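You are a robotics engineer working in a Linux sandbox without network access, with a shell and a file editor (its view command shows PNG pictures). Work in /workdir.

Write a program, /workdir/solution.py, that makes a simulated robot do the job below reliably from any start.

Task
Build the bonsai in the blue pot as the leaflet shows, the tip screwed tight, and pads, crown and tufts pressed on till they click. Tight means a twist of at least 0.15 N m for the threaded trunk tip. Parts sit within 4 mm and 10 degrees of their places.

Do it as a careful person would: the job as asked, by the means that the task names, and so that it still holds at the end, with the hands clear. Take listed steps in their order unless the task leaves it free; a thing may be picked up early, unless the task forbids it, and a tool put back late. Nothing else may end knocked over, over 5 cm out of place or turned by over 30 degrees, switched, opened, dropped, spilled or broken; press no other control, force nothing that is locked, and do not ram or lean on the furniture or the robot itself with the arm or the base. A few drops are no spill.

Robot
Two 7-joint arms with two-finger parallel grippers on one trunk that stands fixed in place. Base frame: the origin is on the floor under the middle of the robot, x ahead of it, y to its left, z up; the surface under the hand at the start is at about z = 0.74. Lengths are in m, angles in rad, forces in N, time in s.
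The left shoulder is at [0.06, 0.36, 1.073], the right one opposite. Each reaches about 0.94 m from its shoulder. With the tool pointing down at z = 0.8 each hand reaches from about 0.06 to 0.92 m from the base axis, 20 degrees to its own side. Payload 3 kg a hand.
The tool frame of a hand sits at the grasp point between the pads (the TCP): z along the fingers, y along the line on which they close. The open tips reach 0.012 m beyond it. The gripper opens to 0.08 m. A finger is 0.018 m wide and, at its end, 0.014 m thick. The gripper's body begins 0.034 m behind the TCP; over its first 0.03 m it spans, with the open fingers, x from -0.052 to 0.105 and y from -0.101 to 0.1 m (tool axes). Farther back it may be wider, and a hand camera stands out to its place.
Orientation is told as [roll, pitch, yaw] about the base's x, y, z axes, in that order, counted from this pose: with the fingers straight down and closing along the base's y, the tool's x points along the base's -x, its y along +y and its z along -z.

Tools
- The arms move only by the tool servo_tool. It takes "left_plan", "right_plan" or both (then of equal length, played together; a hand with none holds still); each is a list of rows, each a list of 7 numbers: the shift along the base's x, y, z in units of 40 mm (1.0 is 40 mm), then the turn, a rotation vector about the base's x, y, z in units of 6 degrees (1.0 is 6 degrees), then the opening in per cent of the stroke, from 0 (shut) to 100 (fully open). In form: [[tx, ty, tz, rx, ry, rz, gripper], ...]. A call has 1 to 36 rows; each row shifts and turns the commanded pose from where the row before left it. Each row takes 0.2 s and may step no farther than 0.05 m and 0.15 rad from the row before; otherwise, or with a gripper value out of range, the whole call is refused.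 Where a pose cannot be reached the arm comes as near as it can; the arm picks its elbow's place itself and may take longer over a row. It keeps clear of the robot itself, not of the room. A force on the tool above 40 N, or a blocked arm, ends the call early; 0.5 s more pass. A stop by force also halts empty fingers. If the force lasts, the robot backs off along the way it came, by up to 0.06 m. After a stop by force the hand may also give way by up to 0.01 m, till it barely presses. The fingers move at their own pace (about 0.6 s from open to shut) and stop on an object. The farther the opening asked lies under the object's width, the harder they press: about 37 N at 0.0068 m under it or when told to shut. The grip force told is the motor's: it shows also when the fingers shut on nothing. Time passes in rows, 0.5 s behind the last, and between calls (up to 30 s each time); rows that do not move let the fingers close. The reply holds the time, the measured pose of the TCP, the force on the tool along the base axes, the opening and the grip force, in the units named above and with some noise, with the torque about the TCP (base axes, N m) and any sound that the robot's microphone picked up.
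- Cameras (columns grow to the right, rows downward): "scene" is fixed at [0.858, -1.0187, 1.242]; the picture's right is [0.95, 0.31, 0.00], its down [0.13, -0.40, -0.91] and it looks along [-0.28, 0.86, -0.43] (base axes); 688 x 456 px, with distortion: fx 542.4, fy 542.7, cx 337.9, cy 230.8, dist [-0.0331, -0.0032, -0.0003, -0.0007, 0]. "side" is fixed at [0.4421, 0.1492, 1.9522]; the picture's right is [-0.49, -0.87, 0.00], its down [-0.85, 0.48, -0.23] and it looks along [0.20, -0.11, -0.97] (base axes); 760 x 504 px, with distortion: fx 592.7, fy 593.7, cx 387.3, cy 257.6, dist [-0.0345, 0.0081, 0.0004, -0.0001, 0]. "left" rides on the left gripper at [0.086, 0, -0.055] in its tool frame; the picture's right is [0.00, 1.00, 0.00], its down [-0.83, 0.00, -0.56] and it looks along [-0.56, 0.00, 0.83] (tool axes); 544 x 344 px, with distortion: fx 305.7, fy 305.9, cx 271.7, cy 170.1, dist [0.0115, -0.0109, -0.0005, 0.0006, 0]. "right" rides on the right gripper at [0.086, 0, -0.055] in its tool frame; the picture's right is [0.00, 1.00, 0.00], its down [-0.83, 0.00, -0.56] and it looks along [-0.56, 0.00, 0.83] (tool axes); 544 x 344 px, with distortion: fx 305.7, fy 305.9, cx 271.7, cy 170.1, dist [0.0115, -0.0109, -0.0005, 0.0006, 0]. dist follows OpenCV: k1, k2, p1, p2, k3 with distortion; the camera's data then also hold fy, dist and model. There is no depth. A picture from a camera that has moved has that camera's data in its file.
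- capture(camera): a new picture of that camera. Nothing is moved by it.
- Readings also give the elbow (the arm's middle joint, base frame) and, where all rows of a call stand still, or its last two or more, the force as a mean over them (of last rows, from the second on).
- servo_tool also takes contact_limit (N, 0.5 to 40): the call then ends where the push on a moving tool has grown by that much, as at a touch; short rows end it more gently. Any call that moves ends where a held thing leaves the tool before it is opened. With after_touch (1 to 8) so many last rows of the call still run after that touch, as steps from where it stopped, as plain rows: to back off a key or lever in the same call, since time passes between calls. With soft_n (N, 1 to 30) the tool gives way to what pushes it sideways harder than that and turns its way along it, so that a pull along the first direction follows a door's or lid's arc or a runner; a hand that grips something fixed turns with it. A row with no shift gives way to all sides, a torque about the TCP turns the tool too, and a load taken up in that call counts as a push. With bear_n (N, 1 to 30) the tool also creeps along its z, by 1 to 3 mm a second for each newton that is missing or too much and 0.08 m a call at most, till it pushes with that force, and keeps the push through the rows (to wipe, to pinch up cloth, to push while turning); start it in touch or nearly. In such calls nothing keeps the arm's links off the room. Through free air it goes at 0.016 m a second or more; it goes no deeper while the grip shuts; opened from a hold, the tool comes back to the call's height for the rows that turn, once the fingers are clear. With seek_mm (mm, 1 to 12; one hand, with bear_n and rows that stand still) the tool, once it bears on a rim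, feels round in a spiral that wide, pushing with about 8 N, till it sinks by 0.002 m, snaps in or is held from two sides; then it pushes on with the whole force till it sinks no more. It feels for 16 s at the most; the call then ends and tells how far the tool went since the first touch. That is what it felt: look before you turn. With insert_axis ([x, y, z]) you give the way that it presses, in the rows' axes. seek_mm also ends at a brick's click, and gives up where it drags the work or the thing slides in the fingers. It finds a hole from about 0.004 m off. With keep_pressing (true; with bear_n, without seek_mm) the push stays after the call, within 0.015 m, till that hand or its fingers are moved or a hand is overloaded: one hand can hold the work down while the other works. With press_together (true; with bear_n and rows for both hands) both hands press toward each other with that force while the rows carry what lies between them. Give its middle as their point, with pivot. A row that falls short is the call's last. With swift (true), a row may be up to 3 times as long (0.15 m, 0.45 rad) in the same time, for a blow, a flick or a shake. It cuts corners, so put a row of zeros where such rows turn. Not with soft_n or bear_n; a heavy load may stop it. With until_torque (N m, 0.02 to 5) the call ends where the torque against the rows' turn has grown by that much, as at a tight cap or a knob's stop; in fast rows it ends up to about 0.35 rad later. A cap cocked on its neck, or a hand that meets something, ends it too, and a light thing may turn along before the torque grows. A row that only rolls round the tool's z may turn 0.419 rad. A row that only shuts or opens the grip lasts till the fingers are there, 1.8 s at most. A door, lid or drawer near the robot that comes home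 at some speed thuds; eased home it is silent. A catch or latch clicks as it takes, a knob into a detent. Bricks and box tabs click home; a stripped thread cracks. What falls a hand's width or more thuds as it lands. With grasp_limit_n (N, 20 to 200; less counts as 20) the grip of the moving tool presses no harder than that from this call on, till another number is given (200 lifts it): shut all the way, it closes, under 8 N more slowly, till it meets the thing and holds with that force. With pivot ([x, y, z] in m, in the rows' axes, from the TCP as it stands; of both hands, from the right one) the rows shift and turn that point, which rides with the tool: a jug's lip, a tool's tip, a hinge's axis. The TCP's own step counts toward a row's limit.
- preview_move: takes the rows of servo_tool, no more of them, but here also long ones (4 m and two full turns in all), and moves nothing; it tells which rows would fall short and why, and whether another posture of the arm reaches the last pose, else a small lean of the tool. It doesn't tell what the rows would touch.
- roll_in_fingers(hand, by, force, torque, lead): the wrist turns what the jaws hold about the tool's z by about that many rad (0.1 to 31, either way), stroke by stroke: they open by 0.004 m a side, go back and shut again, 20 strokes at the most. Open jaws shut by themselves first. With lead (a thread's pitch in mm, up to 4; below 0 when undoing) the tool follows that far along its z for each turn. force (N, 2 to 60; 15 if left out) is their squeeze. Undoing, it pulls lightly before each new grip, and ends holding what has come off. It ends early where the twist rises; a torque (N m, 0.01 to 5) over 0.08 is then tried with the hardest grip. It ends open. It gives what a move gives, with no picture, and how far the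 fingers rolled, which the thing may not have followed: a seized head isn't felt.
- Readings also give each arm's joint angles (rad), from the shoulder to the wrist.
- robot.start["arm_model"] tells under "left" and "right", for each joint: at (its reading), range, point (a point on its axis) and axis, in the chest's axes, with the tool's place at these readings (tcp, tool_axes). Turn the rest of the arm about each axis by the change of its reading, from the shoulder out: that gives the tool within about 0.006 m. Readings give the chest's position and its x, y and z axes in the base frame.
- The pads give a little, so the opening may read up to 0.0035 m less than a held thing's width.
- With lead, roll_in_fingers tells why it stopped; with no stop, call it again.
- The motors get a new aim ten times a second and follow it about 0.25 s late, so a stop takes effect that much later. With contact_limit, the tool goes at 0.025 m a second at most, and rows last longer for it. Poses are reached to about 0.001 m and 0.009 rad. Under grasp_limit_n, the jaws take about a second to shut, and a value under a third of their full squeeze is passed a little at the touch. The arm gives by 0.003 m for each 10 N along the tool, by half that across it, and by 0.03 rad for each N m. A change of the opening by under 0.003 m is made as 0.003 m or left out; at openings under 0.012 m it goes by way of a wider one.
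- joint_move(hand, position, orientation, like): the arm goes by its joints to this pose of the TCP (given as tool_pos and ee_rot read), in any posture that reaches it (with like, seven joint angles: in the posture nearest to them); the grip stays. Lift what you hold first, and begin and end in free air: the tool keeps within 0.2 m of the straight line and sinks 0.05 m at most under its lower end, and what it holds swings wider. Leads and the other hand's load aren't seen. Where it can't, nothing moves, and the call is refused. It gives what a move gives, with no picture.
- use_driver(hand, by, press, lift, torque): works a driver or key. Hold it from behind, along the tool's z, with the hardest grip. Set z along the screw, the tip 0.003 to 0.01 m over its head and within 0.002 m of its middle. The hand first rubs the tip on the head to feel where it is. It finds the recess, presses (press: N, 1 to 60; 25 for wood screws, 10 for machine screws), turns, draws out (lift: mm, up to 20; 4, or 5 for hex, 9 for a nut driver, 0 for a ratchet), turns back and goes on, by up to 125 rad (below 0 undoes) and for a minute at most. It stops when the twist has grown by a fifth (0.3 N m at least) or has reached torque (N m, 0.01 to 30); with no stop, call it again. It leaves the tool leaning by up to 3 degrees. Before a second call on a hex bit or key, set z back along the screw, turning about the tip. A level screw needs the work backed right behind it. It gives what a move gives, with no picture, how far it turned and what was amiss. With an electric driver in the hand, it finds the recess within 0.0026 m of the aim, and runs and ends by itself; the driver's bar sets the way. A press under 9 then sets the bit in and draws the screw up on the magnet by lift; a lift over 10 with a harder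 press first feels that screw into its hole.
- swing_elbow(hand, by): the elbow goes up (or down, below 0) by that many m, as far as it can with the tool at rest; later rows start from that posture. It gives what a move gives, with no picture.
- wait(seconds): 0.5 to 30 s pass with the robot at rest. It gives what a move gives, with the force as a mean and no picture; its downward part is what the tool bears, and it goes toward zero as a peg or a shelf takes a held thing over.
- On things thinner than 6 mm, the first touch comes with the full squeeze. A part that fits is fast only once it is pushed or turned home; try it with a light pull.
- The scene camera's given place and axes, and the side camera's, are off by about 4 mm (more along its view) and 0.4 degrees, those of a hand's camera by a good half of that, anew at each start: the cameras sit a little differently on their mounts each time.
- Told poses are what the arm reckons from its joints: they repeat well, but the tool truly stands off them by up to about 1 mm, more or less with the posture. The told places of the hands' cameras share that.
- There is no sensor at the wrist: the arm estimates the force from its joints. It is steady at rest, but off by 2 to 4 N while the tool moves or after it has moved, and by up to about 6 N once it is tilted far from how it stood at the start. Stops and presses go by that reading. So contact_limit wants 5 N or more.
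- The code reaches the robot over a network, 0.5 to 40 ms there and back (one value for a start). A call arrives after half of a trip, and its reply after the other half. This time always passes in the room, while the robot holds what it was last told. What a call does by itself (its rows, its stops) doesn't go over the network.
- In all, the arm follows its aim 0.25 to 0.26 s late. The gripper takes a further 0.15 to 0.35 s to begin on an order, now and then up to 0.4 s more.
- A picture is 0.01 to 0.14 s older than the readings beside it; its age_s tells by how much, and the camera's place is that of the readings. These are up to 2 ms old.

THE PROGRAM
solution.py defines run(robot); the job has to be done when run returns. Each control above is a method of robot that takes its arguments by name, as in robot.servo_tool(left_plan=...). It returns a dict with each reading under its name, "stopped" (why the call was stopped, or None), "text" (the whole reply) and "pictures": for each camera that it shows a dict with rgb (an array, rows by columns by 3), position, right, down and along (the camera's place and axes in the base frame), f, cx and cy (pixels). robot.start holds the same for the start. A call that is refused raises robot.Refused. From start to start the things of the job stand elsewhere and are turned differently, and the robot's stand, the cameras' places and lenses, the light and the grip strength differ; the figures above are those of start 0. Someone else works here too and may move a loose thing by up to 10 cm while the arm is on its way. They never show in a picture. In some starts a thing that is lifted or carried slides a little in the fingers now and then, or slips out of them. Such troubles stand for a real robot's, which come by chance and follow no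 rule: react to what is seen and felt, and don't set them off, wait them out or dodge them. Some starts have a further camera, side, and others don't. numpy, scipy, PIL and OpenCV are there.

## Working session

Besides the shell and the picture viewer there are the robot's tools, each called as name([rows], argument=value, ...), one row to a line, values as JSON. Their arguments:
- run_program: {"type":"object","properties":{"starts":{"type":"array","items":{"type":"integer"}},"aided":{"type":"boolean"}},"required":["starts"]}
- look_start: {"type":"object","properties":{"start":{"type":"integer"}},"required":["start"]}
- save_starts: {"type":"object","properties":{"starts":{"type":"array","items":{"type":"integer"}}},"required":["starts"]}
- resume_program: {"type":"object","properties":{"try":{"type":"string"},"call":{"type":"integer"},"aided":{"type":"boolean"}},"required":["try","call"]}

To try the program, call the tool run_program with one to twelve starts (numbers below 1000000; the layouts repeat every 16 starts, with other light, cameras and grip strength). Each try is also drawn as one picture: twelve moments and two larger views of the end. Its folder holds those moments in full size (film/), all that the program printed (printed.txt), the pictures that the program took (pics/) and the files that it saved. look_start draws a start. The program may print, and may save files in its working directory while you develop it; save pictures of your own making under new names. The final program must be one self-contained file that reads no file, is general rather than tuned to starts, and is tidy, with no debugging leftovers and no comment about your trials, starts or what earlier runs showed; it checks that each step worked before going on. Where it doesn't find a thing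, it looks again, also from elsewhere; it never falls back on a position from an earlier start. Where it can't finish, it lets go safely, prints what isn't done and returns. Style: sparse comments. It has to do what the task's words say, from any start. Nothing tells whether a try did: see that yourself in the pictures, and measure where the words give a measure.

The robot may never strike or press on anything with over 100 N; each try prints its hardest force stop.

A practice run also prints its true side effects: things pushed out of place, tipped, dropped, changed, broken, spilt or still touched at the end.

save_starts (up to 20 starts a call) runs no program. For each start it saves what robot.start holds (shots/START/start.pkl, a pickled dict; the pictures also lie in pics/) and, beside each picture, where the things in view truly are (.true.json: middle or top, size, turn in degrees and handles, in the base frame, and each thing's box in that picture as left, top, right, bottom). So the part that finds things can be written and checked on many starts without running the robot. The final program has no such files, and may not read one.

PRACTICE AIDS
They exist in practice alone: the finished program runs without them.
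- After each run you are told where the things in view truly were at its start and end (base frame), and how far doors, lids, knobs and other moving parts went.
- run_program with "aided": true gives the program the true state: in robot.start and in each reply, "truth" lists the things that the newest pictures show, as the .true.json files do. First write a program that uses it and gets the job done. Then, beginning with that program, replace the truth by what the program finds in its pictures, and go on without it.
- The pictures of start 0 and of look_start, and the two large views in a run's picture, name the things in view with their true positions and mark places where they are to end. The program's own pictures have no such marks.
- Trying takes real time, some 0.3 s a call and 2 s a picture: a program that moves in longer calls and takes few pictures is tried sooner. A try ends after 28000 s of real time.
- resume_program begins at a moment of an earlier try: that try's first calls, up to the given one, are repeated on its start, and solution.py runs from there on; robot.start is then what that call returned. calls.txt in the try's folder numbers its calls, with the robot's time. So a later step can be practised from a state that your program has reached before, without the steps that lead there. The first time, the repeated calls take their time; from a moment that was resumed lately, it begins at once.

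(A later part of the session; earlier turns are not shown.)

View /workdir/tmp/a.png

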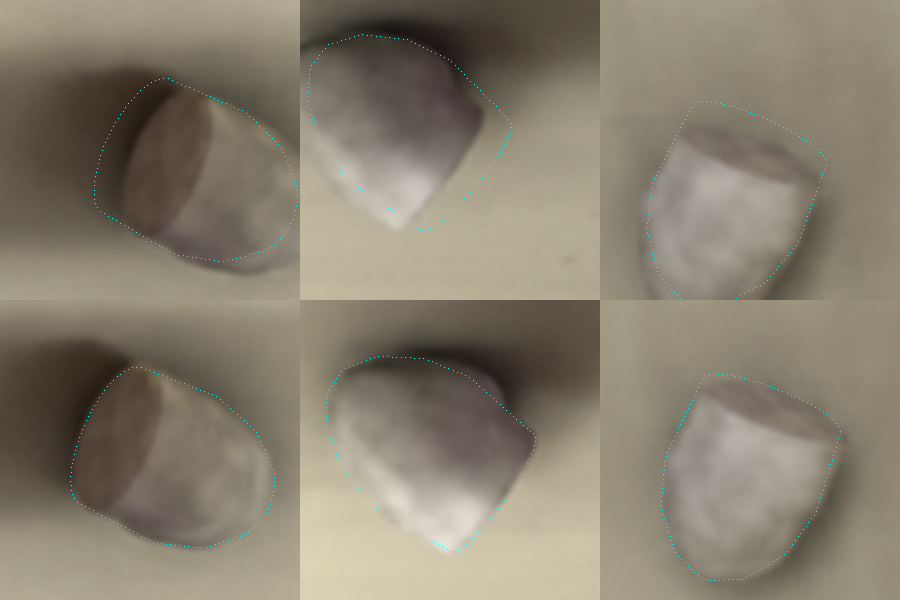

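```bash
cd /workdir; wc -l src/*.py; cat tmp/mk.sh; cat src/a_base.py src/b_models.py
```

```text
   112 src/a_base.py
   252 src/b_models.py
   255 src/c_view.py
   115 src/d_arm.py
   216 src/e_hand.py
   330 src/f_find.py
   201 src/g_bench.py
   208 src/h_plan.py
   685 src/i_job.py
  2374 total
#!/bin/bash
# mk.sh [extra files]: builds solution.py
cd /workdir; cat src/[a-z]_*.py "$@" > solution.py; python3 -m py_compile solution.py && wc -l solution.py
"""Builds the cloud bonsai kit with two arms, guided by the hand cameras."""
from collections import Counter
from copy import copy
from functools import cache, cached_property
from itertools import chain, combinations, product

import cv2
import numpy as np
from scipy.interpolate import CubicSpline
from scipy.optimize import linear_sum_assignment
from scipy.spatial import ConvexHull
from scipy.spatial.distance import cdist
from scipy.spatial.transform import Rotation

MM = 1e-3
UP = np.array([0.0, 0.0, 1.0])
DOWNWARD = np.diag([-1.0, 1.0, -1.0])
HANDS = ("left", "right")


# ---------------------------------------------------------------- geometry

def unit(v):
    v = np.asarray(v, float)
    return v / np.maximum(np.linalg.norm(v, axis=-1, keepdims=True), 1e-12)


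def norm(v):
    return float(np.linalg.norm(v))


def turn(rotvec):
    return cv2.Rodrigues(np.asarray(rotvec, float))[0]


def rotvec(R):
    return Rotation.from_matrix(R).as_rotvec()


def yawed(angle):
    return turn(UP * angle)


def align(a, b):
    """The smallest turn that takes direction a to direction b."""
    axis = np.cross(unit(a), unit(b))
    return turn(unit(axis) * np.arctan2(norm(axis), unit(a) @ unit(b)))


def pose(R=None, p=(0, 0, 0)):
    T = np.eye(4)
    T[:3, 3] = p
    if R is not None:
        T[:3, :3] = R
    return T


def inverse(T):
    return pose(T[:3, :3].T, -T[:3, :3].T @ T[:3, 3])


def apply(T, points):
    return np.asarray(points, float) @ T[:3, :3].T + T[:3, 3]


def shifted(T, by):
    return pose(T[:3, :3], T[:3, 3] + by)


def backed(tool, by):
    return tool @ pose(None, -UP * by)


def nudged(T, step):
    """T shifted by step[:3] and turned about its origin by step[3:]."""
    return pose(turn(step[3:]) @ T[:3, :3], T[:3, 3] + step[:3])


def swung(T, centre, angle):
    """T turned about the upright through a point."""
    return pose(yawed(angle), centre - yawed(angle) @ centre) @ T


def difference(A, B):
    """The shift and turn that take pose B to pose A."""
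    return np.r_[A[:3, 3] - B[:3, 3], rotvec(A[:3, :3] @ B[:3, :3].T)]


def untwisted(T, like):
    """T with its turn about its own z taken from `like`."""
    return pose(align(like[:3, 2], T[:3, 2]) @ like[:3, :3], T[:3, 3])


def facing(place, yaw=0.0, pitch=0.0):
    """A tool pose, in degrees from straight down; a negative pitch lifts the camera's side."""
    return pose(yawed(np.radians(yaw)) @ turn([0, -np.radians(pitch), 0]) @ DOWNWARD, place)


def heading(v):
    return float(np.arctan2(v[1], v[0]))


def tilt_of(T):
    return float(np.arccos(np.clip(T[2, 2], -1, 1)))


def ring(x, y, z, r, n=16):
    a = np.arange(n) * 2 * np.pi / n
    return np.c_[x + r * np.cos(a), y + r * np.sin(a), np.full(n, z)]


YAWS = np.array([pose(yawed(yaw)) for yaw in np.radians(np.arange(0, 360, 10))])


# ---------------------------------------------------------------- the kit (mm; built parts share the pot's axes)

BARK, DISC, HOLE, PEG, RIM, IN_MOSS, STEEL, LEAF, BLOSSOM, STONE, FOOT, FINGER, BLANK = range(1, 14)
# The mix of red, green and blue in which a material stands out; all zero means any contrast.
MATERIALS = {m: np.array(mix, float) for m, mix in {
    BARK: (0.8, -1.5, -0.2), DISC: (0.4, 0.3, 0.4), HOLE: (-0.4, -0.3, -0.4), PEG: (-1.5, 1.5, 0),
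    RIM: (0, -1, 1), IN_MOSS: (0, -1, 1), STEEL: (0, 0, 0), LEAF: (-0.6, 0, -0.2), BLOSSOM: (0.5, -1, 0),
    STONE: (0, 0, 0), FOOT: (0, 0, 0), FINGER: (-0.33, -0.33, -0.33)}.items()}
# How far a material's contour strays from its model, in mm.
ROUGHNESS = np.array([1, 0.7, 0.1, 0.1, 0.2, 0.5, 0.2, 0.3, 1.5, 1.5, 0.8, 0.2, 0.2, 1]) * MM
COVERS = [(DISC, BARK), (HOLE, DISC), (PEG, BARK), (STEEL, IN_MOSS), (STEEL, RIM), (PEG, IN_MOSS), (STEEL, DISC),
          (STEEL, HOLE), (STEEL, BARK)]

SECTION_HEIGHT, SECTION_PITCH = 25.5, 26.0
PEG_FOOT, PEG_LENGTH = 28.0, 9.0
# foot and top as (x, y, radius), the coloured disc's radius, and each twig's nodes up to its peg
SECTIONS = {
    "red": ((0, 0, 20.9), (-4, 0, 18.8), 16.65,
            [[(-21, 4, 13.5), (-50, 6, 11), (-72, 25, 10.6), (-85, 32, 19), (-88, 33, 25)],
             [(-21, 4, 13.5), (-51, 7, 10.6), (-82, -14.6, 9), (-99, -24, 18), (-104, -25, 25)]]),
    "yellow": ((-4, 0, 18.9), (4, -1, 17.4), 15.28,
               [[(17, 1, 13), (52, -3, 10.5), (82, -15.5, 9.3), (100, -21.5, 17.5), (104, -22, 25)],
                [(17, -1, 13), (48, -3.5, 10.8), (69.7, 22.5, 9.6), (81.5, 33, 18.4), (86, 34, 25)]]),
    "blue": ((4, -1, 17.7), (2, 3, 16.1), 13.85,
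             [[(0, 13, 13), (5, 39, 10.7), (18.7, 59, 9.7), (26, 71.3, 17.5), (27, 74, 25)],
              [(1, 13, 13), (4, 39, 10.2), (-19, 56, 9.2), (-29.7, 66.5, 17.5), (-30, 70, 25)]]),
    "white": ((2, 3, 16.1), (-3, 0, 14.8), 12.55,
              [[(-11, -1, 13), (-32, 0.2, 10.5), (-44, -4.6, 10.5), (-54, -7.4, 17.2), (-56, -8, 25)]]),
    "orange": ((-3, 0, 14.9), (0, 0, 13.1), 10.83,
               [[(11, -1, 12.7), (26, -8.6, 12), (43, -7.7, 12), (49.3, -6.8, 18), (52, -8, 25)]]),
}
POT_HALF = (105, 70)
MOSS, RIM_TOP, STUMP_TOP, ROD_TOP, STUD_TOP = 43.5, 47.0, 57.5, 186.0, 198.7
ROD = (-8, 16)
HOLLOW_DEPTH = 6.0
HOLLOWS = {"large rock": (66, -34, 16.7), "medium rock": (74, 28, 13.65), "small rock": (-72, -36, 10.65)}
TUFT_PEGS = [(24, -40, 46.3), (-36, -40, 46.3)]
# (height, radius) pairs of the round parts
PROFILES = {
    "large rock": [(0, 15), (10, 15.5), (18, 16.7), (28, 14.3), (36, 9), (40, 3)],
    "medium rock": [(0, 12), (8, 12.3), (14, 13.5), (22, 11.5), (28, 7.3), (31, 2.3)],
    "small rock": [(0, 9), (7, 9.3), (12, 10.8), (18, 9.5), (23.5, 6), (26, 2)],
    "tuft": [(0, 9.6), (5.4, 13.9), (10.7, 14.1), (17.2, 11.6), (21.4, 4.9)],
    "pad": [(0, 21), (6, 25.9), (12, 25.3), (19, 20.9), (23.9, 7)],
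    "crown": [(0, 23), (7, 29), (15, 29), (25, 23), (32, 8)],
    "tip": [(0, 13), (15.2, 12.8), (26.2, 7.2), (30, 4)],
}
LEAFY = ("tuft", "pad", "crown")
TIP_PEG_FOOT = 30.0
LEAFLET_WIDTH = 0.42
# the pegs and rests on the wooden board, from its middle
BOARD_PEGS = [(-98, -99), (-98, -4), (-98, 96), (57, -85), (57, 96)]
BOARD_RESTS = [(-61, -105), (-49, -10), (-49, 90)]


class Model:
    """A body as convex pieces, each a material and its corner points; higher pieces cover lower ones."""

    def __init__(self, pieces):
        pieces = sorted(pieces, key=lambda piece: piece[1][:, 2].max())
        self.points = np.vstack([points for _, points in pieces]) * MM
        ends = np.cumsum([0] + [len(points) for _, points in pieces])
        self.pieces = [(m, np.arange(ends[i], ends[i + 1])) for i, (m, _) in enumerate(pieces)]

    def bodies(self, T):
        return [apply(T, self.points[index]) for _, index in self.pieces]


def box(x0, x1, y0, y1, z0, z1):
    return np.array([[x, y, z] for x in (x0, x1) for y in (y0, y1) for z in (z0, z1)], float)


def lathe(x, y, profile, n=16):
    return np.vstack([ring(x, y, z, r, n) for z, r in profile])


def twig_line(nodes, n=12):
    line = CubicSpline(np.linspace(0, 1, len(nodes)), nodes, bc_type="natural")(np.linspace(0, 1, n + 1))
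    return line, np.linspace(5.8, 2.8, n + 1)


def twig_pieces(nodes):
    line, radii = twig_line(nodes)
    along = unit(np.gradient(line, axis=0))
    side = unit(np.cross(UP, line[-1] - line[0]))
    side = unit(side - along * (along @ side)[:, None])
    circle = ring(0, 0, 0, 1, 12)
    rings = line[:, None] + radii[:, None, None] * (side[:, None] * circle[:, :1]
                                                    + np.cross(along, side)[:, None] * circle[:, 1:2])
    return [(BARK, np.vstack(rings[i:i + 2])) for i in range(len(line) - 1)]


def peg_pieces(x, y, z):
    return [(BARK, lathe(x, y, [(z - 3.3, 5.9), (z, 5.9)])),
            (PEG, lathe(x, y, [(z, 2.04), (z + PEG_LENGTH - 1.1, 2.04), (z + PEG_LENGTH - 0.1, 1.04)], 12))]


def section_pieces(name):
    foot, top, disc, twigs = SECTIONS[name]
    h = SECTION_HEIGHT
    pieces = [(BARK, np.vstack([ring(foot[0], foot[1], 0, foot[2]), ring(top[0], top[1], h - 0.1, top[2])])),
              (DISC, ring(top[0], top[1], h, disc, 32))]
    pieces.append((HOLE, box(-4.11, 4.11, -4.11, 4.11, h + 0.02, h + 0.02)))
    for nodes in twigs:
        pieces += twig_pieces(nodes) + peg_pieces(*nodes[-1][:2], PEG_FOOT)
    return pieces


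def rod_pieces(above):
    x, y = ROD
    return [(STEEL, box(x - 4, x + 4, y - 4, y + 4, above, ROD_TOP)),
            (STEEL, lathe(x, y, [(ROD_TOP, 2.9), (STUD_TOP - 1, 2.9), (STUD_TOP, 1.9)]))]


def tray_pieces():
    (x, y), wall, rim = POT_HALF, 5.8, RIM_TOP
    pieces = []
    for s in (-1, 1):
        pieces.append((RIM, np.vstack([box(12 - x, x - 12, s * (y - wall), s * (y - wall), MOSS, rim),
                                       box(12 - x, x - 12, s * y, s * y, rim, rim)])))
        pieces.append((RIM, np.vstack([box(s * (x - wall), s * (x - wall), 12 - y, y - 12, MOSS, rim),
                                       box(s * x, s * x, 12 - y, y - 12, rim, rim)])))
        pieces += [(BLANK, box(s * (x - 14), s * (x + 2), t * (y - 14), t * (y + 2), MOSS, rim + 1)) for t in (-1, 1)]
    pieces += [(IN_MOSS, ring(hx, hy, MOSS, r, 32)) for hx, hy, r in HOLLOWS.values()]
    for px, py, pz in TUFT_PEGS:
        pieces += [(IN_MOSS, lathe(px, py, [(MOSS, 5.75), (pz, 5.75)])),
                   (BLANK, lathe(px, py, [(pz, 2), (pz + PEG_LENGTH, 2)]))]
    return pieces + [(IN_MOSS, lathe(*ROD, [(MOSS, 28.5), (STUMP_TOP, 20.9)]))]


def part_pieces(kind):
    if kind in SECTIONS:
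        return section_pieces(kind)
    if kind == "tip":
        return [(BARK, lathe(0, 0, PROFILES[kind][:3])), (BARK, lathe(0, 0, PROFILES[kind][2:]))] + peg_pieces(
            0, 0, TIP_PEG_FOOT)
    material = STONE if kind in HOLLOWS else BLOSSOM if kind == "tuft" else LEAF
    return [(material, lathe(0, 0, PROFILES[kind], 24))]


def foot_model(rock):
    """A rock's round foot; its uneven body only hides things."""
    radius = HOLLOWS[rock][2]
    body = [(8, radius + 1)] + [(z, r + 1.5) for z, r in PROFILES[rock][2:]]
    return Model([(FOOT, lathe(0, 0, [(1, radius - 0.55), (7, radius + 0.45)], 48)), (BLANK, lathe(0, 0, body, 24))])


def finger_pieces(width):
    """Both fingers in the tool frame, in m."""
    pieces = []
    for s in (-1, 1):
        inner = s * width / 2 / MM
        tip = box(-9.5, 9.5, inner, inner + s * 15, -10, 12)
        shank = np.vstack([box(-10, 10, inner + s * 4, inner + s * 15, -10, -10),
                           box(-11, 11, inner + s * 14, inner + s * 27, -50, -26)])
        pieces += [tip * MM, shank * MM]
    return pieces


def finger_model(width):
    """The fingers' edges that their own camera sees against the table."""
    y, pieces = width / 2 / MM, []
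    for s in (-1, 1):
        pieces += [(FINGER, box(8.61, 8.61, s * (y + 1), s * (y + 9.61), -6.05, 9.27)),
                   (FINGER, box(-8.61, 8.61, s * (y + 1), s * (y + 8.38), -6.05, -6.05)),
                   (BLANK, box(-10, 10, s * (y - 2), s * (y + 2.5), -9, 11))]
    return Model(pieces)


def balls_at(points, radius):
    points = np.reshape(points, (-1, 3))
    return np.c_[points, np.broadcast_to(radius, len(points))]


def spaced(corners, step):
    """Points along the line through the corners."""
    corners = np.asarray(corners, float)
    run = np.r_[0, np.cumsum(np.linalg.norm(np.diff(corners, axis=0), axis=1))]
    at = np.linspace(0, run[-1], int(run[-1] / step) + 2)
    return np.column_stack([np.interp(at, run, column) for column in corners.T])


def shell_balls(x, y, profile):
    rings = [ring(x, y, z - 2, max(r - 2, 0), int(r) + 1) for z, r in spaced([*profile, (profile[-1][0], 0)], 7)]
    return balls_at(np.vstack(rings), 3)


def peg_balls(x, y, z):
    return np.array([[x, y, z - 3, 6], [x, y, z + 3, 2.5], [x, y, z + PEG_LENGTH - 2, 2.5]])


def twig_balls(name):
    return np.vstack([balls for nodes in SECTIONS[name][3]
                      for balls in (balls_at(*twig_line(nodes, 18)), peg_balls(*nodes[-1][:2], PEG_FOOT))]) * MM


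def part_balls(kind):
    if kind in SECTIONS:
        foot, top = SECTIONS[kind][:2]
        body = [shell_balls(*foot[:2], [(3, foot[2]), (10, foot[2])]),
                shell_balls(*top[:2], [(17, top[2]), (SECTION_HEIGHT, top[2])])]
        return np.vstack([np.vstack(body) * MM, twig_balls(kind)])
    pegs = [peg_balls(0, 0, TIP_PEG_FOOT)] if kind == "tip" else []
    return np.vstack([shell_balls(0, 0, PROFILES[kind]), *pegs]) * MM


def pot_balls():
    x, y = np.array(POT_HALF) - 3
    walls = [spaced([(x, y, z), (-x, y, z), (-x, -y, z), (x, -y, z), (x, y, z)], 8) for z in (14, 29, RIM_TOP - 3)]
    moss = [spaced([(9 - x, row, MOSS - 3), (x - 9, row, MOSS - 3)], 13) for row in np.arange(9 - y, y, 13)]
    return np.vstack([balls_at(np.vstack(walls + moss), 3.3), shell_balls(*ROD, [(MOSS, 28.5), (STUMP_TOP, 21)]),
                      balls_at(spaced([(*ROD, STUMP_TOP), (*ROD, ROD_TOP - 4)], 4), 5.4),
                      balls_at(spaced([(*ROD, ROD_TOP), (*ROD, STUD_TOP - 2.5)], 3), 3.2),
                      *(peg_balls(*peg) for peg in TUFT_PEGS)]) * MM


def board_balls():
    pegs = [[x, y, z, 3.5] for x, y in BOARD_PEGS for z in (2, 7)]
    rests = [[x + dx, y + dy, 2, 3.5] for x, y in BOARD_RESTS for dx in (-2, 2) for dy in (-9, -3, 3, 9)]
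    return np.array(pegs + rests) * MM


class Step:
    """One part's place in the pot's frame, how far above it the part enters, and the section that bears it."""

    def __init__(self, kind, place, entry, on=None):
        self.kind, self.place, self.entry, self.on = kind, pose(None, np.array(place) * MM), entry * MM, on
        self.name = kind + " section" * (kind in SECTIONS) + (f" on the {on.name}" if on else "")
        self.askew = 0.0  # a section's turn within its play on the rod

    @property
    def seat(self):
        return swung(self.place, np.r_[ROD, 0] * MM, (self.on or self).askew)


def leaflet_steps():
    rocks = [Step(kind, (x, y, MOSS - HOLLOW_DEPTH), HOLLOW_DEPTH) for kind, (x, y, _) in HOLLOWS.items()]
    tufts = [Step("tuft", peg, PEG_LENGTH) for peg in TUFT_PEGS]
    levels = STUMP_TOP + SECTION_PITCH * np.arange(len(SECTIONS) + 1)
    trunk = [Step(name, (*ROD, z), STUD_TOP - z) for name, z in zip([*SECTIONS, "tip"], levels)]
    pads = [Step("pad", (*np.add(ROD, nodes[-1][:2]), z + PEG_FOOT), PEG_LENGTH, section)
            for section, z in zip(trunk[:-1], levels) for nodes in SECTIONS[section.kind][3]]
    return rocks + tufts + trunk + pads + [Step("crown", (*ROD, levels[-1] + TIP_PEG_FOOT), PEG_LENGTH, trunk[-1])]


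KINDS = [*SECTIONS, *PROFILES]
MODELS = {kind: Model(part_pieces(kind)) for kind in KINDS}
BARE_MODELS = {name: Model([piece for piece in section_pieces(name) if piece[0] in (BARK, PEG)]) for name in SECTIONS}
BALLS = {kind: part_balls(kind) for kind in KINDS}
POT_BALLS = pot_balls()
```

```bash
cd /workdir; cat src/c_view.py src/d_arm.py
```

```text
# ---------------------------------------------------------------- pictures and edge fitting

MOUNT_SPREAD = np.array([0.003, 0.003, 0.003, 0.005, 0.005, 0.005, 0.0015])


def ramp(x, low, high):
    return np.clip((x - low) / (high - low), 0, 1)


def stone_colour(view, red, blue, bright):
    """Greyer than the table round about, and not in deep shade."""
    around = [cv2.resize(cv2.medianBlur(np.uint8(np.clip(x[::3, ::3], 0, 255)), 31), x.shape[::-1]).astype(np.float32)
              for x in (blue * 250 + 128, bright * 150)]
    greyer = blue - np.maximum((around[0] - 128) / 250, -0.02)
    return ramp(greyer, 0.02, 0.06) * ramp(np.abs(red), 0.16, 0.1) * ramp(bright * 150 / (around[1] + 1), 0.55, 0.75)


COLOURS = {
    "table": lambda view, r, b, v: ramp(np.abs(r), 0.2, 0.12) * ramp(np.abs(b - 0.06), 0.26, 0.18) * ramp(v, 0.5, 0.65),
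    "board": lambda view, r, b, v: ramp(np.abs(r - 0.2), 0.2, 0.14) * ramp(np.abs(b + 0.4), 0.28, 0.22) * ramp(v, 0.5, 0.65),
    "rim": lambda view, r, b, v: ramp(b - r, 0.15, 0.4) * ramp(r, 0, -0.1),
    "leaf": lambda view, r, b, v: ramp(r, -0.12, -0.26) * ramp(b, 0, -0.12),
    "lime": lambda view, r, b, v: ramp(r, -0.12, -0.26) * ramp(b - r, -0.05, -0.3),
    "pad": lambda view, r, b, v: view.layer("leaf") * (1 - view.layer("lime")),
    "tuft": lambda view, r, b, v: ramp(r, 0.22, 0.38) * ramp(b, 0.16, 0.27),
    "bark": lambda view, r, b, v: ramp(v, 0.68, 0.48) * ramp(r - b, 0.05, 0.17) * ramp(r, 0, 0.1),
    "red": lambda view, r, b, v: ramp(r, 0.6, 0.8) * ramp(np.abs(b), 0.27, 0.17) * ramp(v, 0.35, 0.5),
    "yellow": lambda view, r, b, v: ramp(b, -0.55, -0.75) * ramp(np.abs(r - 0.05), 0.25, 0.15) * ramp(v, 0.45, 0.6),
    "blue": lambda view, r, b, v: ramp(b, 0.3, 0.48) * ramp(r, -0.15, -0.28) * ramp(v, 0.4, 0.55),
    "orange": lambda view, r, b, v: ramp(r, 0.33, 0.48) * ramp(b, -0.25, -0.42) * ramp(v, 0.45, 0.6),
    "white": lambda view, r, b, v: ramp(np.abs(r + 0.02), 0.18, 0.1) * ramp(b, -0.02, 0.06) * ramp(v, 0.6, 0.9),
    "stone": stone_colour,
}


class View:
    """A picture with its camera; `mount` is the hand's shared correction of the told camera pose."""

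    def __init__(self, picture, mount, gain, tool, width, load=None):
        self.rgb = cv2.GaussianBlur(np.asarray(picture["rgb"], np.float32), (0, 0), 0.6)
        self.size = np.array(self.rgb.shape[1::-1])
        axes = np.array([picture[k] for k in ("right", "down", "along")], float).T
        self.told = pose(Rotation.from_matrix(axes).as_matrix(), picture["position"])
        self.told_focal = np.array([picture["f"], picture.get("fy", picture["f"])], float)
        self.centre = np.array([picture["cx"], picture["cy"]], float)
        self.dist = np.array(picture.get("dist", np.zeros(5)), float)
        self.mount, self.gain, self.tool, self.width, self.load = mount, gain, tool, width, load
        self.layers = {}

    @property
    def camera(self):
        return self.told @ nudged(np.eye(4), self.mount[:6])

    @property
    def focal(self):
        return self.told_focal * (1 + self.mount[6])

    def local(self, points):
        camera = self.camera
        return (np.asarray(points, float) - camera[:3, 3]) @ camera[:3, :3]

    def project(self, points):
        q = self.local(points)
        z = np.maximum(q[..., 2], 1e-3)
        x, y = q[..., 0] / z, q[..., 1] / z
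        k1, k2, p1, p2, k3 = self.dist
        r2 = np.minimum(x * x + y * y, 1.5)
        k = 1 + r2 * (k1 + r2 * (k2 + r2 * k3))
        xy = np.stack([x * k + 2 * p1 * x * y + p2 * (r2 + 2 * x * x),
                       y * k + 2 * p2 * x * y + p1 * (r2 + 2 * y * y)], -1)
        return xy * self.focal + self.centre

    def rays(self, pixels):
        matrix = np.array([[self.focal[0], 0, self.centre[0]], [0, self.focal[1], self.centre[1]], [0, 0, 1]])
        xy = cv2.undistortPoints(np.asarray(pixels, float).reshape(-1, 1, 2), matrix, self.dist).reshape(-1, 2)
        return unit(np.c_[xy, np.ones(len(xy))] @ self.camera[:3, :3].T)

    def at_height(self, pixels, z):
        rays, eye = self.rays(pixels), self.camera[:3, 3]
        return eye + rays * ((z - eye[2]) / np.minimum(rays[:, 2], -0.05))[:, None]

    def inside(self, uv, margin=2):
        return np.all((uv >= margin) & (uv <= self.size - 1 - margin), -1)

    def sample(self, uv, image=None):
        image = self.rgb if image is None else image
        grid = np.asarray(uv, np.float32).reshape(len(uv), -1, 2)
        values = cv2.remap(image, grid, None, cv2.INTER_LINEAR, borderMode=cv2.BORDER_REPLICATE)
        return values.reshape(uv.shape[:-1] + image.shape[2:])

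    def paint(self, canvas, points, value):
        if np.all(self.local(points)[:, 2] > 0.005):
            corners = np.clip(self.project(points), -3000, 3000).astype(np.float32)
            cv2.fillConvexPoly(canvas, np.int32(cv2.convexHull(corners) * 16), value, shift=4)

    @cached_property
    def colour(self):
        """Redness, blueness and brightness, all against the table's."""
        rgb = self.rgb * np.float32(self.gain) + 0.03
        return np.log(rgb[..., 0] / rgb[..., 1]), np.log(rgb[..., 2] / rgb[..., 1]), rgb.max(-1)

    def layer(self, name):
        """How well each pixel has the named colour, from 0 to 1."""
        if name not in self.layers:
            self.layers[name] = COLOURS[name](self, *self.colour)
        return self.layers[name]

    def mask(self, bodies=()):
        """The pixels behind the hand's own fingers, what they hold, and the given convex bodies."""
        bodies = [*bodies, *(apply(self.tool, piece) for piece in finger_pieces(self.width))]
        if self.load is not None:
            kind, hold = self.load
            bodies += MODELS[kind].bodies(self.tool @ hold)
        mask = np.zeros(self.rgb.shape[:2], np.uint8)
        for body in bodies:
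            self.paint(mask, body, 1)
        return cv2.dilate(mask, np.ones((9, 9), np.uint8)) > 0

    def from_tool(self):
        """The same picture in the tool's frame, with the load unmasked."""
        view = copy(self)
        view.told, view.tool, view.load = inverse(self.tool) @ self.told, np.eye(4), None
        return view


def outline(view, model, T, hidden=None, spacing=2.5):
    """Visible contour samples of a model: (corner a, corner b, blend, image normal, material)."""
    world = apply(T, model.points)
    uv = view.project(world)
    ahead = view.local(world)[:, 2] > 0.005
    layer = np.zeros(view.rgb.shape[:2], np.uint8)
    found = []
    for material, index in model.pieces:
        if not ahead[index].all() or np.abs(uv[index]).max() > 3000:
            continue
        hull = index[cv2.convexHull(uv[index].astype(np.float32), returnPoints=False).ravel()]
        cv2.fillConvexPoly(layer, np.int32(uv[hull] * 16), material, shift=4)
        if material == BLANK:
            continue
        after = np.roll(hull, -1)
        side = uv[after] - uv[hull]
        length = np.linalg.norm(side, axis=1) + 1e-9
        ends = np.cumsum(length)
        along = np.arange(spacing / 2, ends[-1], spacing)
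        k = np.searchsorted(ends, along)
        normal = side[k, ::-1] / length[k, None] * [1, -1]
        found.append((hull[k], after[k], 1 - (ends[k] - along) / length[k], normal, np.full(len(k), material)))
    if not found:
        return None
    a, b, blend, normal, material = (np.concatenate(x) for x in zip(*found))
    at = uv[a] + (uv[b] - uv[a]) * blend[:, None]
    keep = view.inside(at, 4)
    inner, outer = (np.int32(np.clip(at + normal * s, 0, view.size - 1) + 0.5) for s in (-1.5, 2))
    keep &= (layer[inner[:, 1], inner[:, 0]] == material) & (layer[outer[:, 1], outer[:, 0]] != material)
    beyond = layer[outer[:, 1], outer[:, 0]]
    keep &= beyond != BLANK
    for covering, covered in COVERS:
        keep &= (material != covered) | (beyond != covering)
    if hidden is not None:
        keep &= ~hidden[inner[:, 1], inner[:, 0]] & ~hidden[outer[:, 1], outer[:, 0]]
    return tuple(x[keep] for x in (a, b, blend, normal, material)) if keep.any() else None


def edge_strength(view, at, normal, material, offsets):
    """How much like the material's border the picture looks at each offset along the normals."""
    steps = np.r_[offsets[0] - 1, offsets[0] - 0.5, offsets, offsets[-1] + 0.5, offsets[-1] + 1]
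    line = at[:, None] + normal[:, None] * steps[:, None]
    across = normal[:, None, ::-1] * [1, -1]
    colour = sum(view.sample(line + across * k) for k in (-1, 0, 1)) / 3
    change = colour[:, :-4] - colour[:, 4:]
    level = (colour[:, :-4] + colour[:, 4:]).mean(-1) / 2 + 25
    strength = np.zeros(change.shape[:2])
    for m in np.unique(material):
        rows, mix = material == m, MATERIALS[m]
        strength[rows] = change[rows] @ mix if np.any(mix) else np.linalg.norm(change[rows], axis=-1) * 0.6
    return strength, level


def find_edges(view, at, normal, material, reach):
    """The nearest clear border along each normal: (pixels, weights)."""
    offsets = np.arange(-reach, reach + 0.1, 0.5)
    strength, level = edge_strength(view, at, normal, material, offsets)
    peak = (strength[:, 1:-1] >= strength[:, :-2]) & (strength[:, 1:-1] > strength[:, 2:])
    contrast = (strength / level)[:, 1:-1]
    merit = peak * np.clip(contrast, 0, 0.5) * np.exp(-0.5 * (offsets[1:-1] / (0.7 * reach)) ** 2)
    best, rows = merit.argmax(1), np.arange(len(at))
    low, mid, high = (strength[rows, best + k] for k in range(3))
    offset = offsets[best + 1] + 0.25 * (high - low) / np.maximum(2 * mid - low - high, 1e-6)
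    weight = (merit[rows, best] > 0) * np.clip((contrast[rows, best] - 0.03) / 0.12, 0, 1)
    return at + normal * np.where(weight > 0, offset, 0)[:, None], weight


class Fit:
    """A fitted pose, and for each contour sample its material and whether it was seen."""

    def __init__(self, T, material=(), seen=(), latest=0):
        self.T, self.material, self.seen, self.latest = T, np.array(material), np.array(seen), latest

    def share(self, *materials):
        seen = self.seen[np.isin(self.material, materials)] if materials else self.seen
        return float(seen.mean()) if len(seen) else 0.0

    def belied(self, least):
        """Whether the latest picture should show the contour but shows less than that share of it."""
        return self.latest > 15 and self.seen[-self.latest:].mean() < least


def fit_pose(model, start, views, spread, reaches=(6, 4, 3, 2), hidden=None, mounts=(), fingers=False):
    """Slides the model's contours onto the pictures' edges.

    spread is the doubt about the start (shift, turn); `mounts` are refined too, if asked with the fingers' help."""
    T = start
    hidden = hidden or [view.mask() for view in views]
    spread = np.concatenate([spread] + [MOUNT_SPREAD] * len(mounts))
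    for reach in reaches:
        blocks = [edge_equations(view, model, T, mask, reach, mounts) for view, mask in zip(views, hidden)]
        blocks += [edge_equations(view.from_tool(), finger_model(view.width), None, None, reach, mounts)
                   for view in views if fingers]
        blocks = [block for block in blocks if block is not None]
        if not blocks:
            return Fit(T)
        J, miss, weight, noise, material = (np.concatenate(x) for x in zip(*blocks))
        offset = np.concatenate([difference(T, start), *mounts])
        step = np.zeros(len(spread))
        for _ in range(5):
            w = (weight / noise) ** 2 / (1 + ((miss + J @ step) / np.maximum(noise, reach / 4)) ** 2) / 4
            step = -np.linalg.solve((J.T * w) @ J + np.diag(spread ** -2), (J.T * w) @ miss + offset / spread ** 2)
        T = nudged(T, step[:6])
        for i, mount in enumerate(mounts):
            mount += step[6 + 7 * i:13 + 7 * i]
    return Fit(T, material, (weight > 0.2) & (np.abs(miss + J @ step) < 1.5 * noise), len(blocks[-1][0]))


def edge_equations(view, model, T, hidden, reach, mounts):
    """Per contour sample: its miss's derivatives, the miss, its weight, noise and material. No T: a fixed model."""
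    steps, T = ([], np.eye(4)) if T is None else (np.eye(6) * 1e-5, T)
    samples = outline(view, model, T, hidden)
    if samples is None:
        return None
    a, b, blend, normal, material = samples
    local = model.points[a] + (model.points[b] - model.points[a]) * blend[:, None]
    at = view.project(apply(T, local))
    noise = np.hypot(0.4, ROUGHNESS[material] * view.focal[0] / view.local(apply(T, local))[:, 2])
    edge, weight = find_edges(view, at, normal, material, max(reach, np.round(2 * np.median(noise))))
    J = np.zeros((len(at), 6 + 7 * len(mounts)))
    for i, step in enumerate(steps):
        J[:, i] = ((view.project(apply(nudged(T, step), local)) - at) * normal).sum(1) / 1e-5
    for k, mount in enumerate(mounts):
        for i in range(7 if mount is view.mount else 0):
            mount[i] += 1e-5
            J[:, 6 + 7 * k + i] = ((view.project(apply(T, local)) - at) * normal).sum(1) / 1e-5
            mount[i] -= 1e-5
    return J, ((at - edge) * normal).sum(1), weight, noise, material


# ---------------------------------------------------------------- reach and clearance

class Chain:
    """An arm's kinematics, for many postures at once."""

    def __init__(self, model, chest):
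        self.at, self.range = np.array(model["at"]), np.array(model["range"])
        self.axis = unit(np.array(model["axis"]) @ chest[:3, :3].T)
        self.point = apply(chest, model["point"])
        self.tool = chest @ pose(Rotation.from_matrix(np.array(model["tool_axes"]).T).as_matrix(), model["tcp"])
        shoulder, elbow, wrist = self.point[[1, 3, 5]]
        self.wrist, self.span = apply(inverse(self.tool), wrist), norm(elbow - shoulder) + norm(wrist - elbow)

    def within_reach(self, goals):
        """A quick test: whether the stretched arm is long enough."""
        shoulder = np.einsum("nji,nj->ni", goals[:, :3, :3], self.point[1] - goals[:, :3, 3])
        aside = np.linalg.norm(shoulder[:, :2], axis=1) - norm(self.wrist[:2])
        return np.hypot(aside, shoulder[:, 2] - self.wrist[2]) < self.span

    def forward(self, q):
        """Tool poses, and each joint's axis and a point on it."""
        T = np.tile(np.eye(4), (len(q), 1, 1))
        axes, points, step = np.zeros((len(q), 7, 3)), np.zeros((len(q), 7, 3)), T.copy()
        for j, (axis, point) in enumerate(zip(self.axis, self.point)):
            axes[:, j], points[:, j] = T[:, :3, :3] @ axis, T[:, :3, :3] @ point + T[:, :3, 3]
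            step[:, :3, :3] = Rotation.from_rotvec(np.outer(q[:, j] - self.at[j], axis)).as_matrix()
            step[:, :3, 3] = point - step[:, :3, :3] @ point
            T = T @ step
        return T @ self.tool, axes, points

    def solve(self, goals, seed=None):
        """Postures for the goals with the elbow up, and how far each keeps from the joints' ends (below 0: missed)."""
        low, high = self.range.T
        q = np.tile(self.at if seed is None else seed, (len(goals), 1))
        for _ in range(30):
            T, axes, points = self.forward(q)
            spin = Rotation.from_matrix(goals[:, :3, :3] @ T[:, :3, :3].transpose(0, 2, 1)).as_rotvec()
            miss = np.c_[goals[:, :3, 3] - T[:, :3, 3], 0.3 * spin]
            J = np.concatenate([np.cross(axes, T[:, None, :3, 3] - points), 0.3 * axes], -1)
            drift = -q * [0, 0, 0.3, 0, 0.05, 0, 0]
            rest = miss - np.einsum("nji,nj->ni", J, drift)
            step = drift + (J @ np.linalg.solve(J.transpose(0, 2, 1) @ J + 4e-4 * np.eye(6), rest[..., None]))[..., 0]
            q = q + step / np.maximum(np.abs(step[:, :6]).max(1, keepdims=True) / 0.35, 1)
            q[:, :6] = np.clip(q[:, :6], low[:6] + [0, 0, 0, STRAIGHT, 0, 0], high[:6])
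        middle = (low[6] + high[6]) / 2
        q[:, 6] = (q[:, 6] - middle + np.pi) % (2 * np.pi) - np.pi + middle
        slack = np.minimum(q - low - [0, 0, 0, STRAIGHT, 0, 0, 0], high - q).min(1)
        missed = np.linalg.norm(miss, axis=1)
        return np.clip(q, low, high), np.where(missed < 0.002, slack, -missed)

    def links(self, q, swivel):
        """Balls that cover the wrist and the forearm, which may stand that far turned about the tool."""
        _, axes, points = self.forward(q)
        wrist, elbow, inward = points[:, 5], points[:, 3], -np.sign(self.point[1, 1]) * axes[:, 5]
        centres = np.stack([wrist + (elbow - wrist) * along + inward * aside for along, aside in FOREARM], 1)
        swing = np.cross(axes[:, 6, None], centres - points[:, 6, None]) * swivel
        centres = np.hstack([centres - swing, centres, centres + swing])
        return np.dstack([centres, np.full(centres.shape[:2], 0.057)])


FOREARM = [(0, 0), (0.25, 0), (0.5, 0), (0.75, 0), (0, 0.07), (0.17, 0.07), (0.35, 0.05)]  # share of its length, m inward
STRAIGHT = 0.42  # the elbow's reading, above its lower end, at full stretch
# The hand in the tool frame, as boxes (x0, x1, y0, y1, z0, z1) with a rounding radius, in mm.
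HAND_BOXES = [(-20, 20, -101, 101, -45, -34, 0), (-27, 27, -102, 102, -60, -45, 0), (-32, 32, -103, 103, -107, -60, 0),
              (-53, -28, -16, 16, -85, -44, 0), (73, 106, -16, 16, -86, -50, 0), (28, 55, -8, 8, -102, -78, 0),
              (55, 80, -8, 8, -92, -68, 0), (-25, 25, -92, 92, -140, -107, 0), (0, 0, 0, 0, -215, -112, 46)]


def hand_boxes(width):
    """The middles, half sizes and radii of the fingers' and the hand's boxes."""
    y = width / 2 / MM
    fingers = [(-x, x, *sorted((s * (y + y0), s * (y + y1))), z0, z1, 0) for s in (-1, 1)
               for x, y0, y1, z0, z1 in ((9.5, 0, 15, -10, 12), (10, 4, 21, -20, -10), (11, 8, 27, -34, -20))]
    boxes = np.array(fingers + HAND_BOXES, float) * MM
    return (boxes[:, 1:6:2] + boxes[:, 0:6:2]) / 2, (boxes[:, 1:6:2] - boxes[:, 0:6:2]) / 2, boxes[:, 6]


def hand_balls(width):
    """Points all over the hand, in the tool frame."""
    lattice = np.mgrid[-1:1:3j, -1:1:9j, -1:1:3j].reshape(3, -1).T
    return np.vstack([balls_at(centre + lattice * half, radius) for centre, half, radius in zip(*hand_boxes(width))])


def placed(T, balls):
    return np.c_[apply(T, balls[:, :3]), balls[:, 3]]


def hand_height(tools, width):
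    """For each tool pose, the height of the hand's lowest point."""
    centre, half, radius = hand_boxes(width)
    up = tools[:, 2, :3]
    return (tools[:, 2, 3, None] + up @ centre.T - np.abs(up) @ half.T - radius).min(1)


def hand_gap(tools, width, balls):
    """For each tool pose, the least distance from the hand to the balls."""
    centre, half, radius = hand_boxes(width)
    gap = np.full(len(tools), 0.1)
    for i, T in enumerate(tools):
        local = (balls[:, :3] - T[:3, 3]) @ T[:3, :3]
        near = np.all(np.abs(local - [0.026, 0, -0.125]) < np.array([0.12, 0.145, 0.18]) + balls[:, 3:], 1)
        if near.any():
            outside = np.abs(local[near, None] - centre) - half
            depth = np.linalg.norm(np.maximum(outside, 0), axis=-1) + np.minimum(outside.max(-1), 0)
            gap[i] = (depth - radius - balls[near, 3:]).min()
    return gap


def ball_gap(movers, balls):
    """For each set of moving balls, its least distance to the fixed ones."""
    if not len(balls):
        return np.full(len(movers), 0.1)
    return np.array([(cdist(m[:, :3], balls[:, :3]) - m[:, 3:] - balls[:, 3]).min() for m in movers])
```

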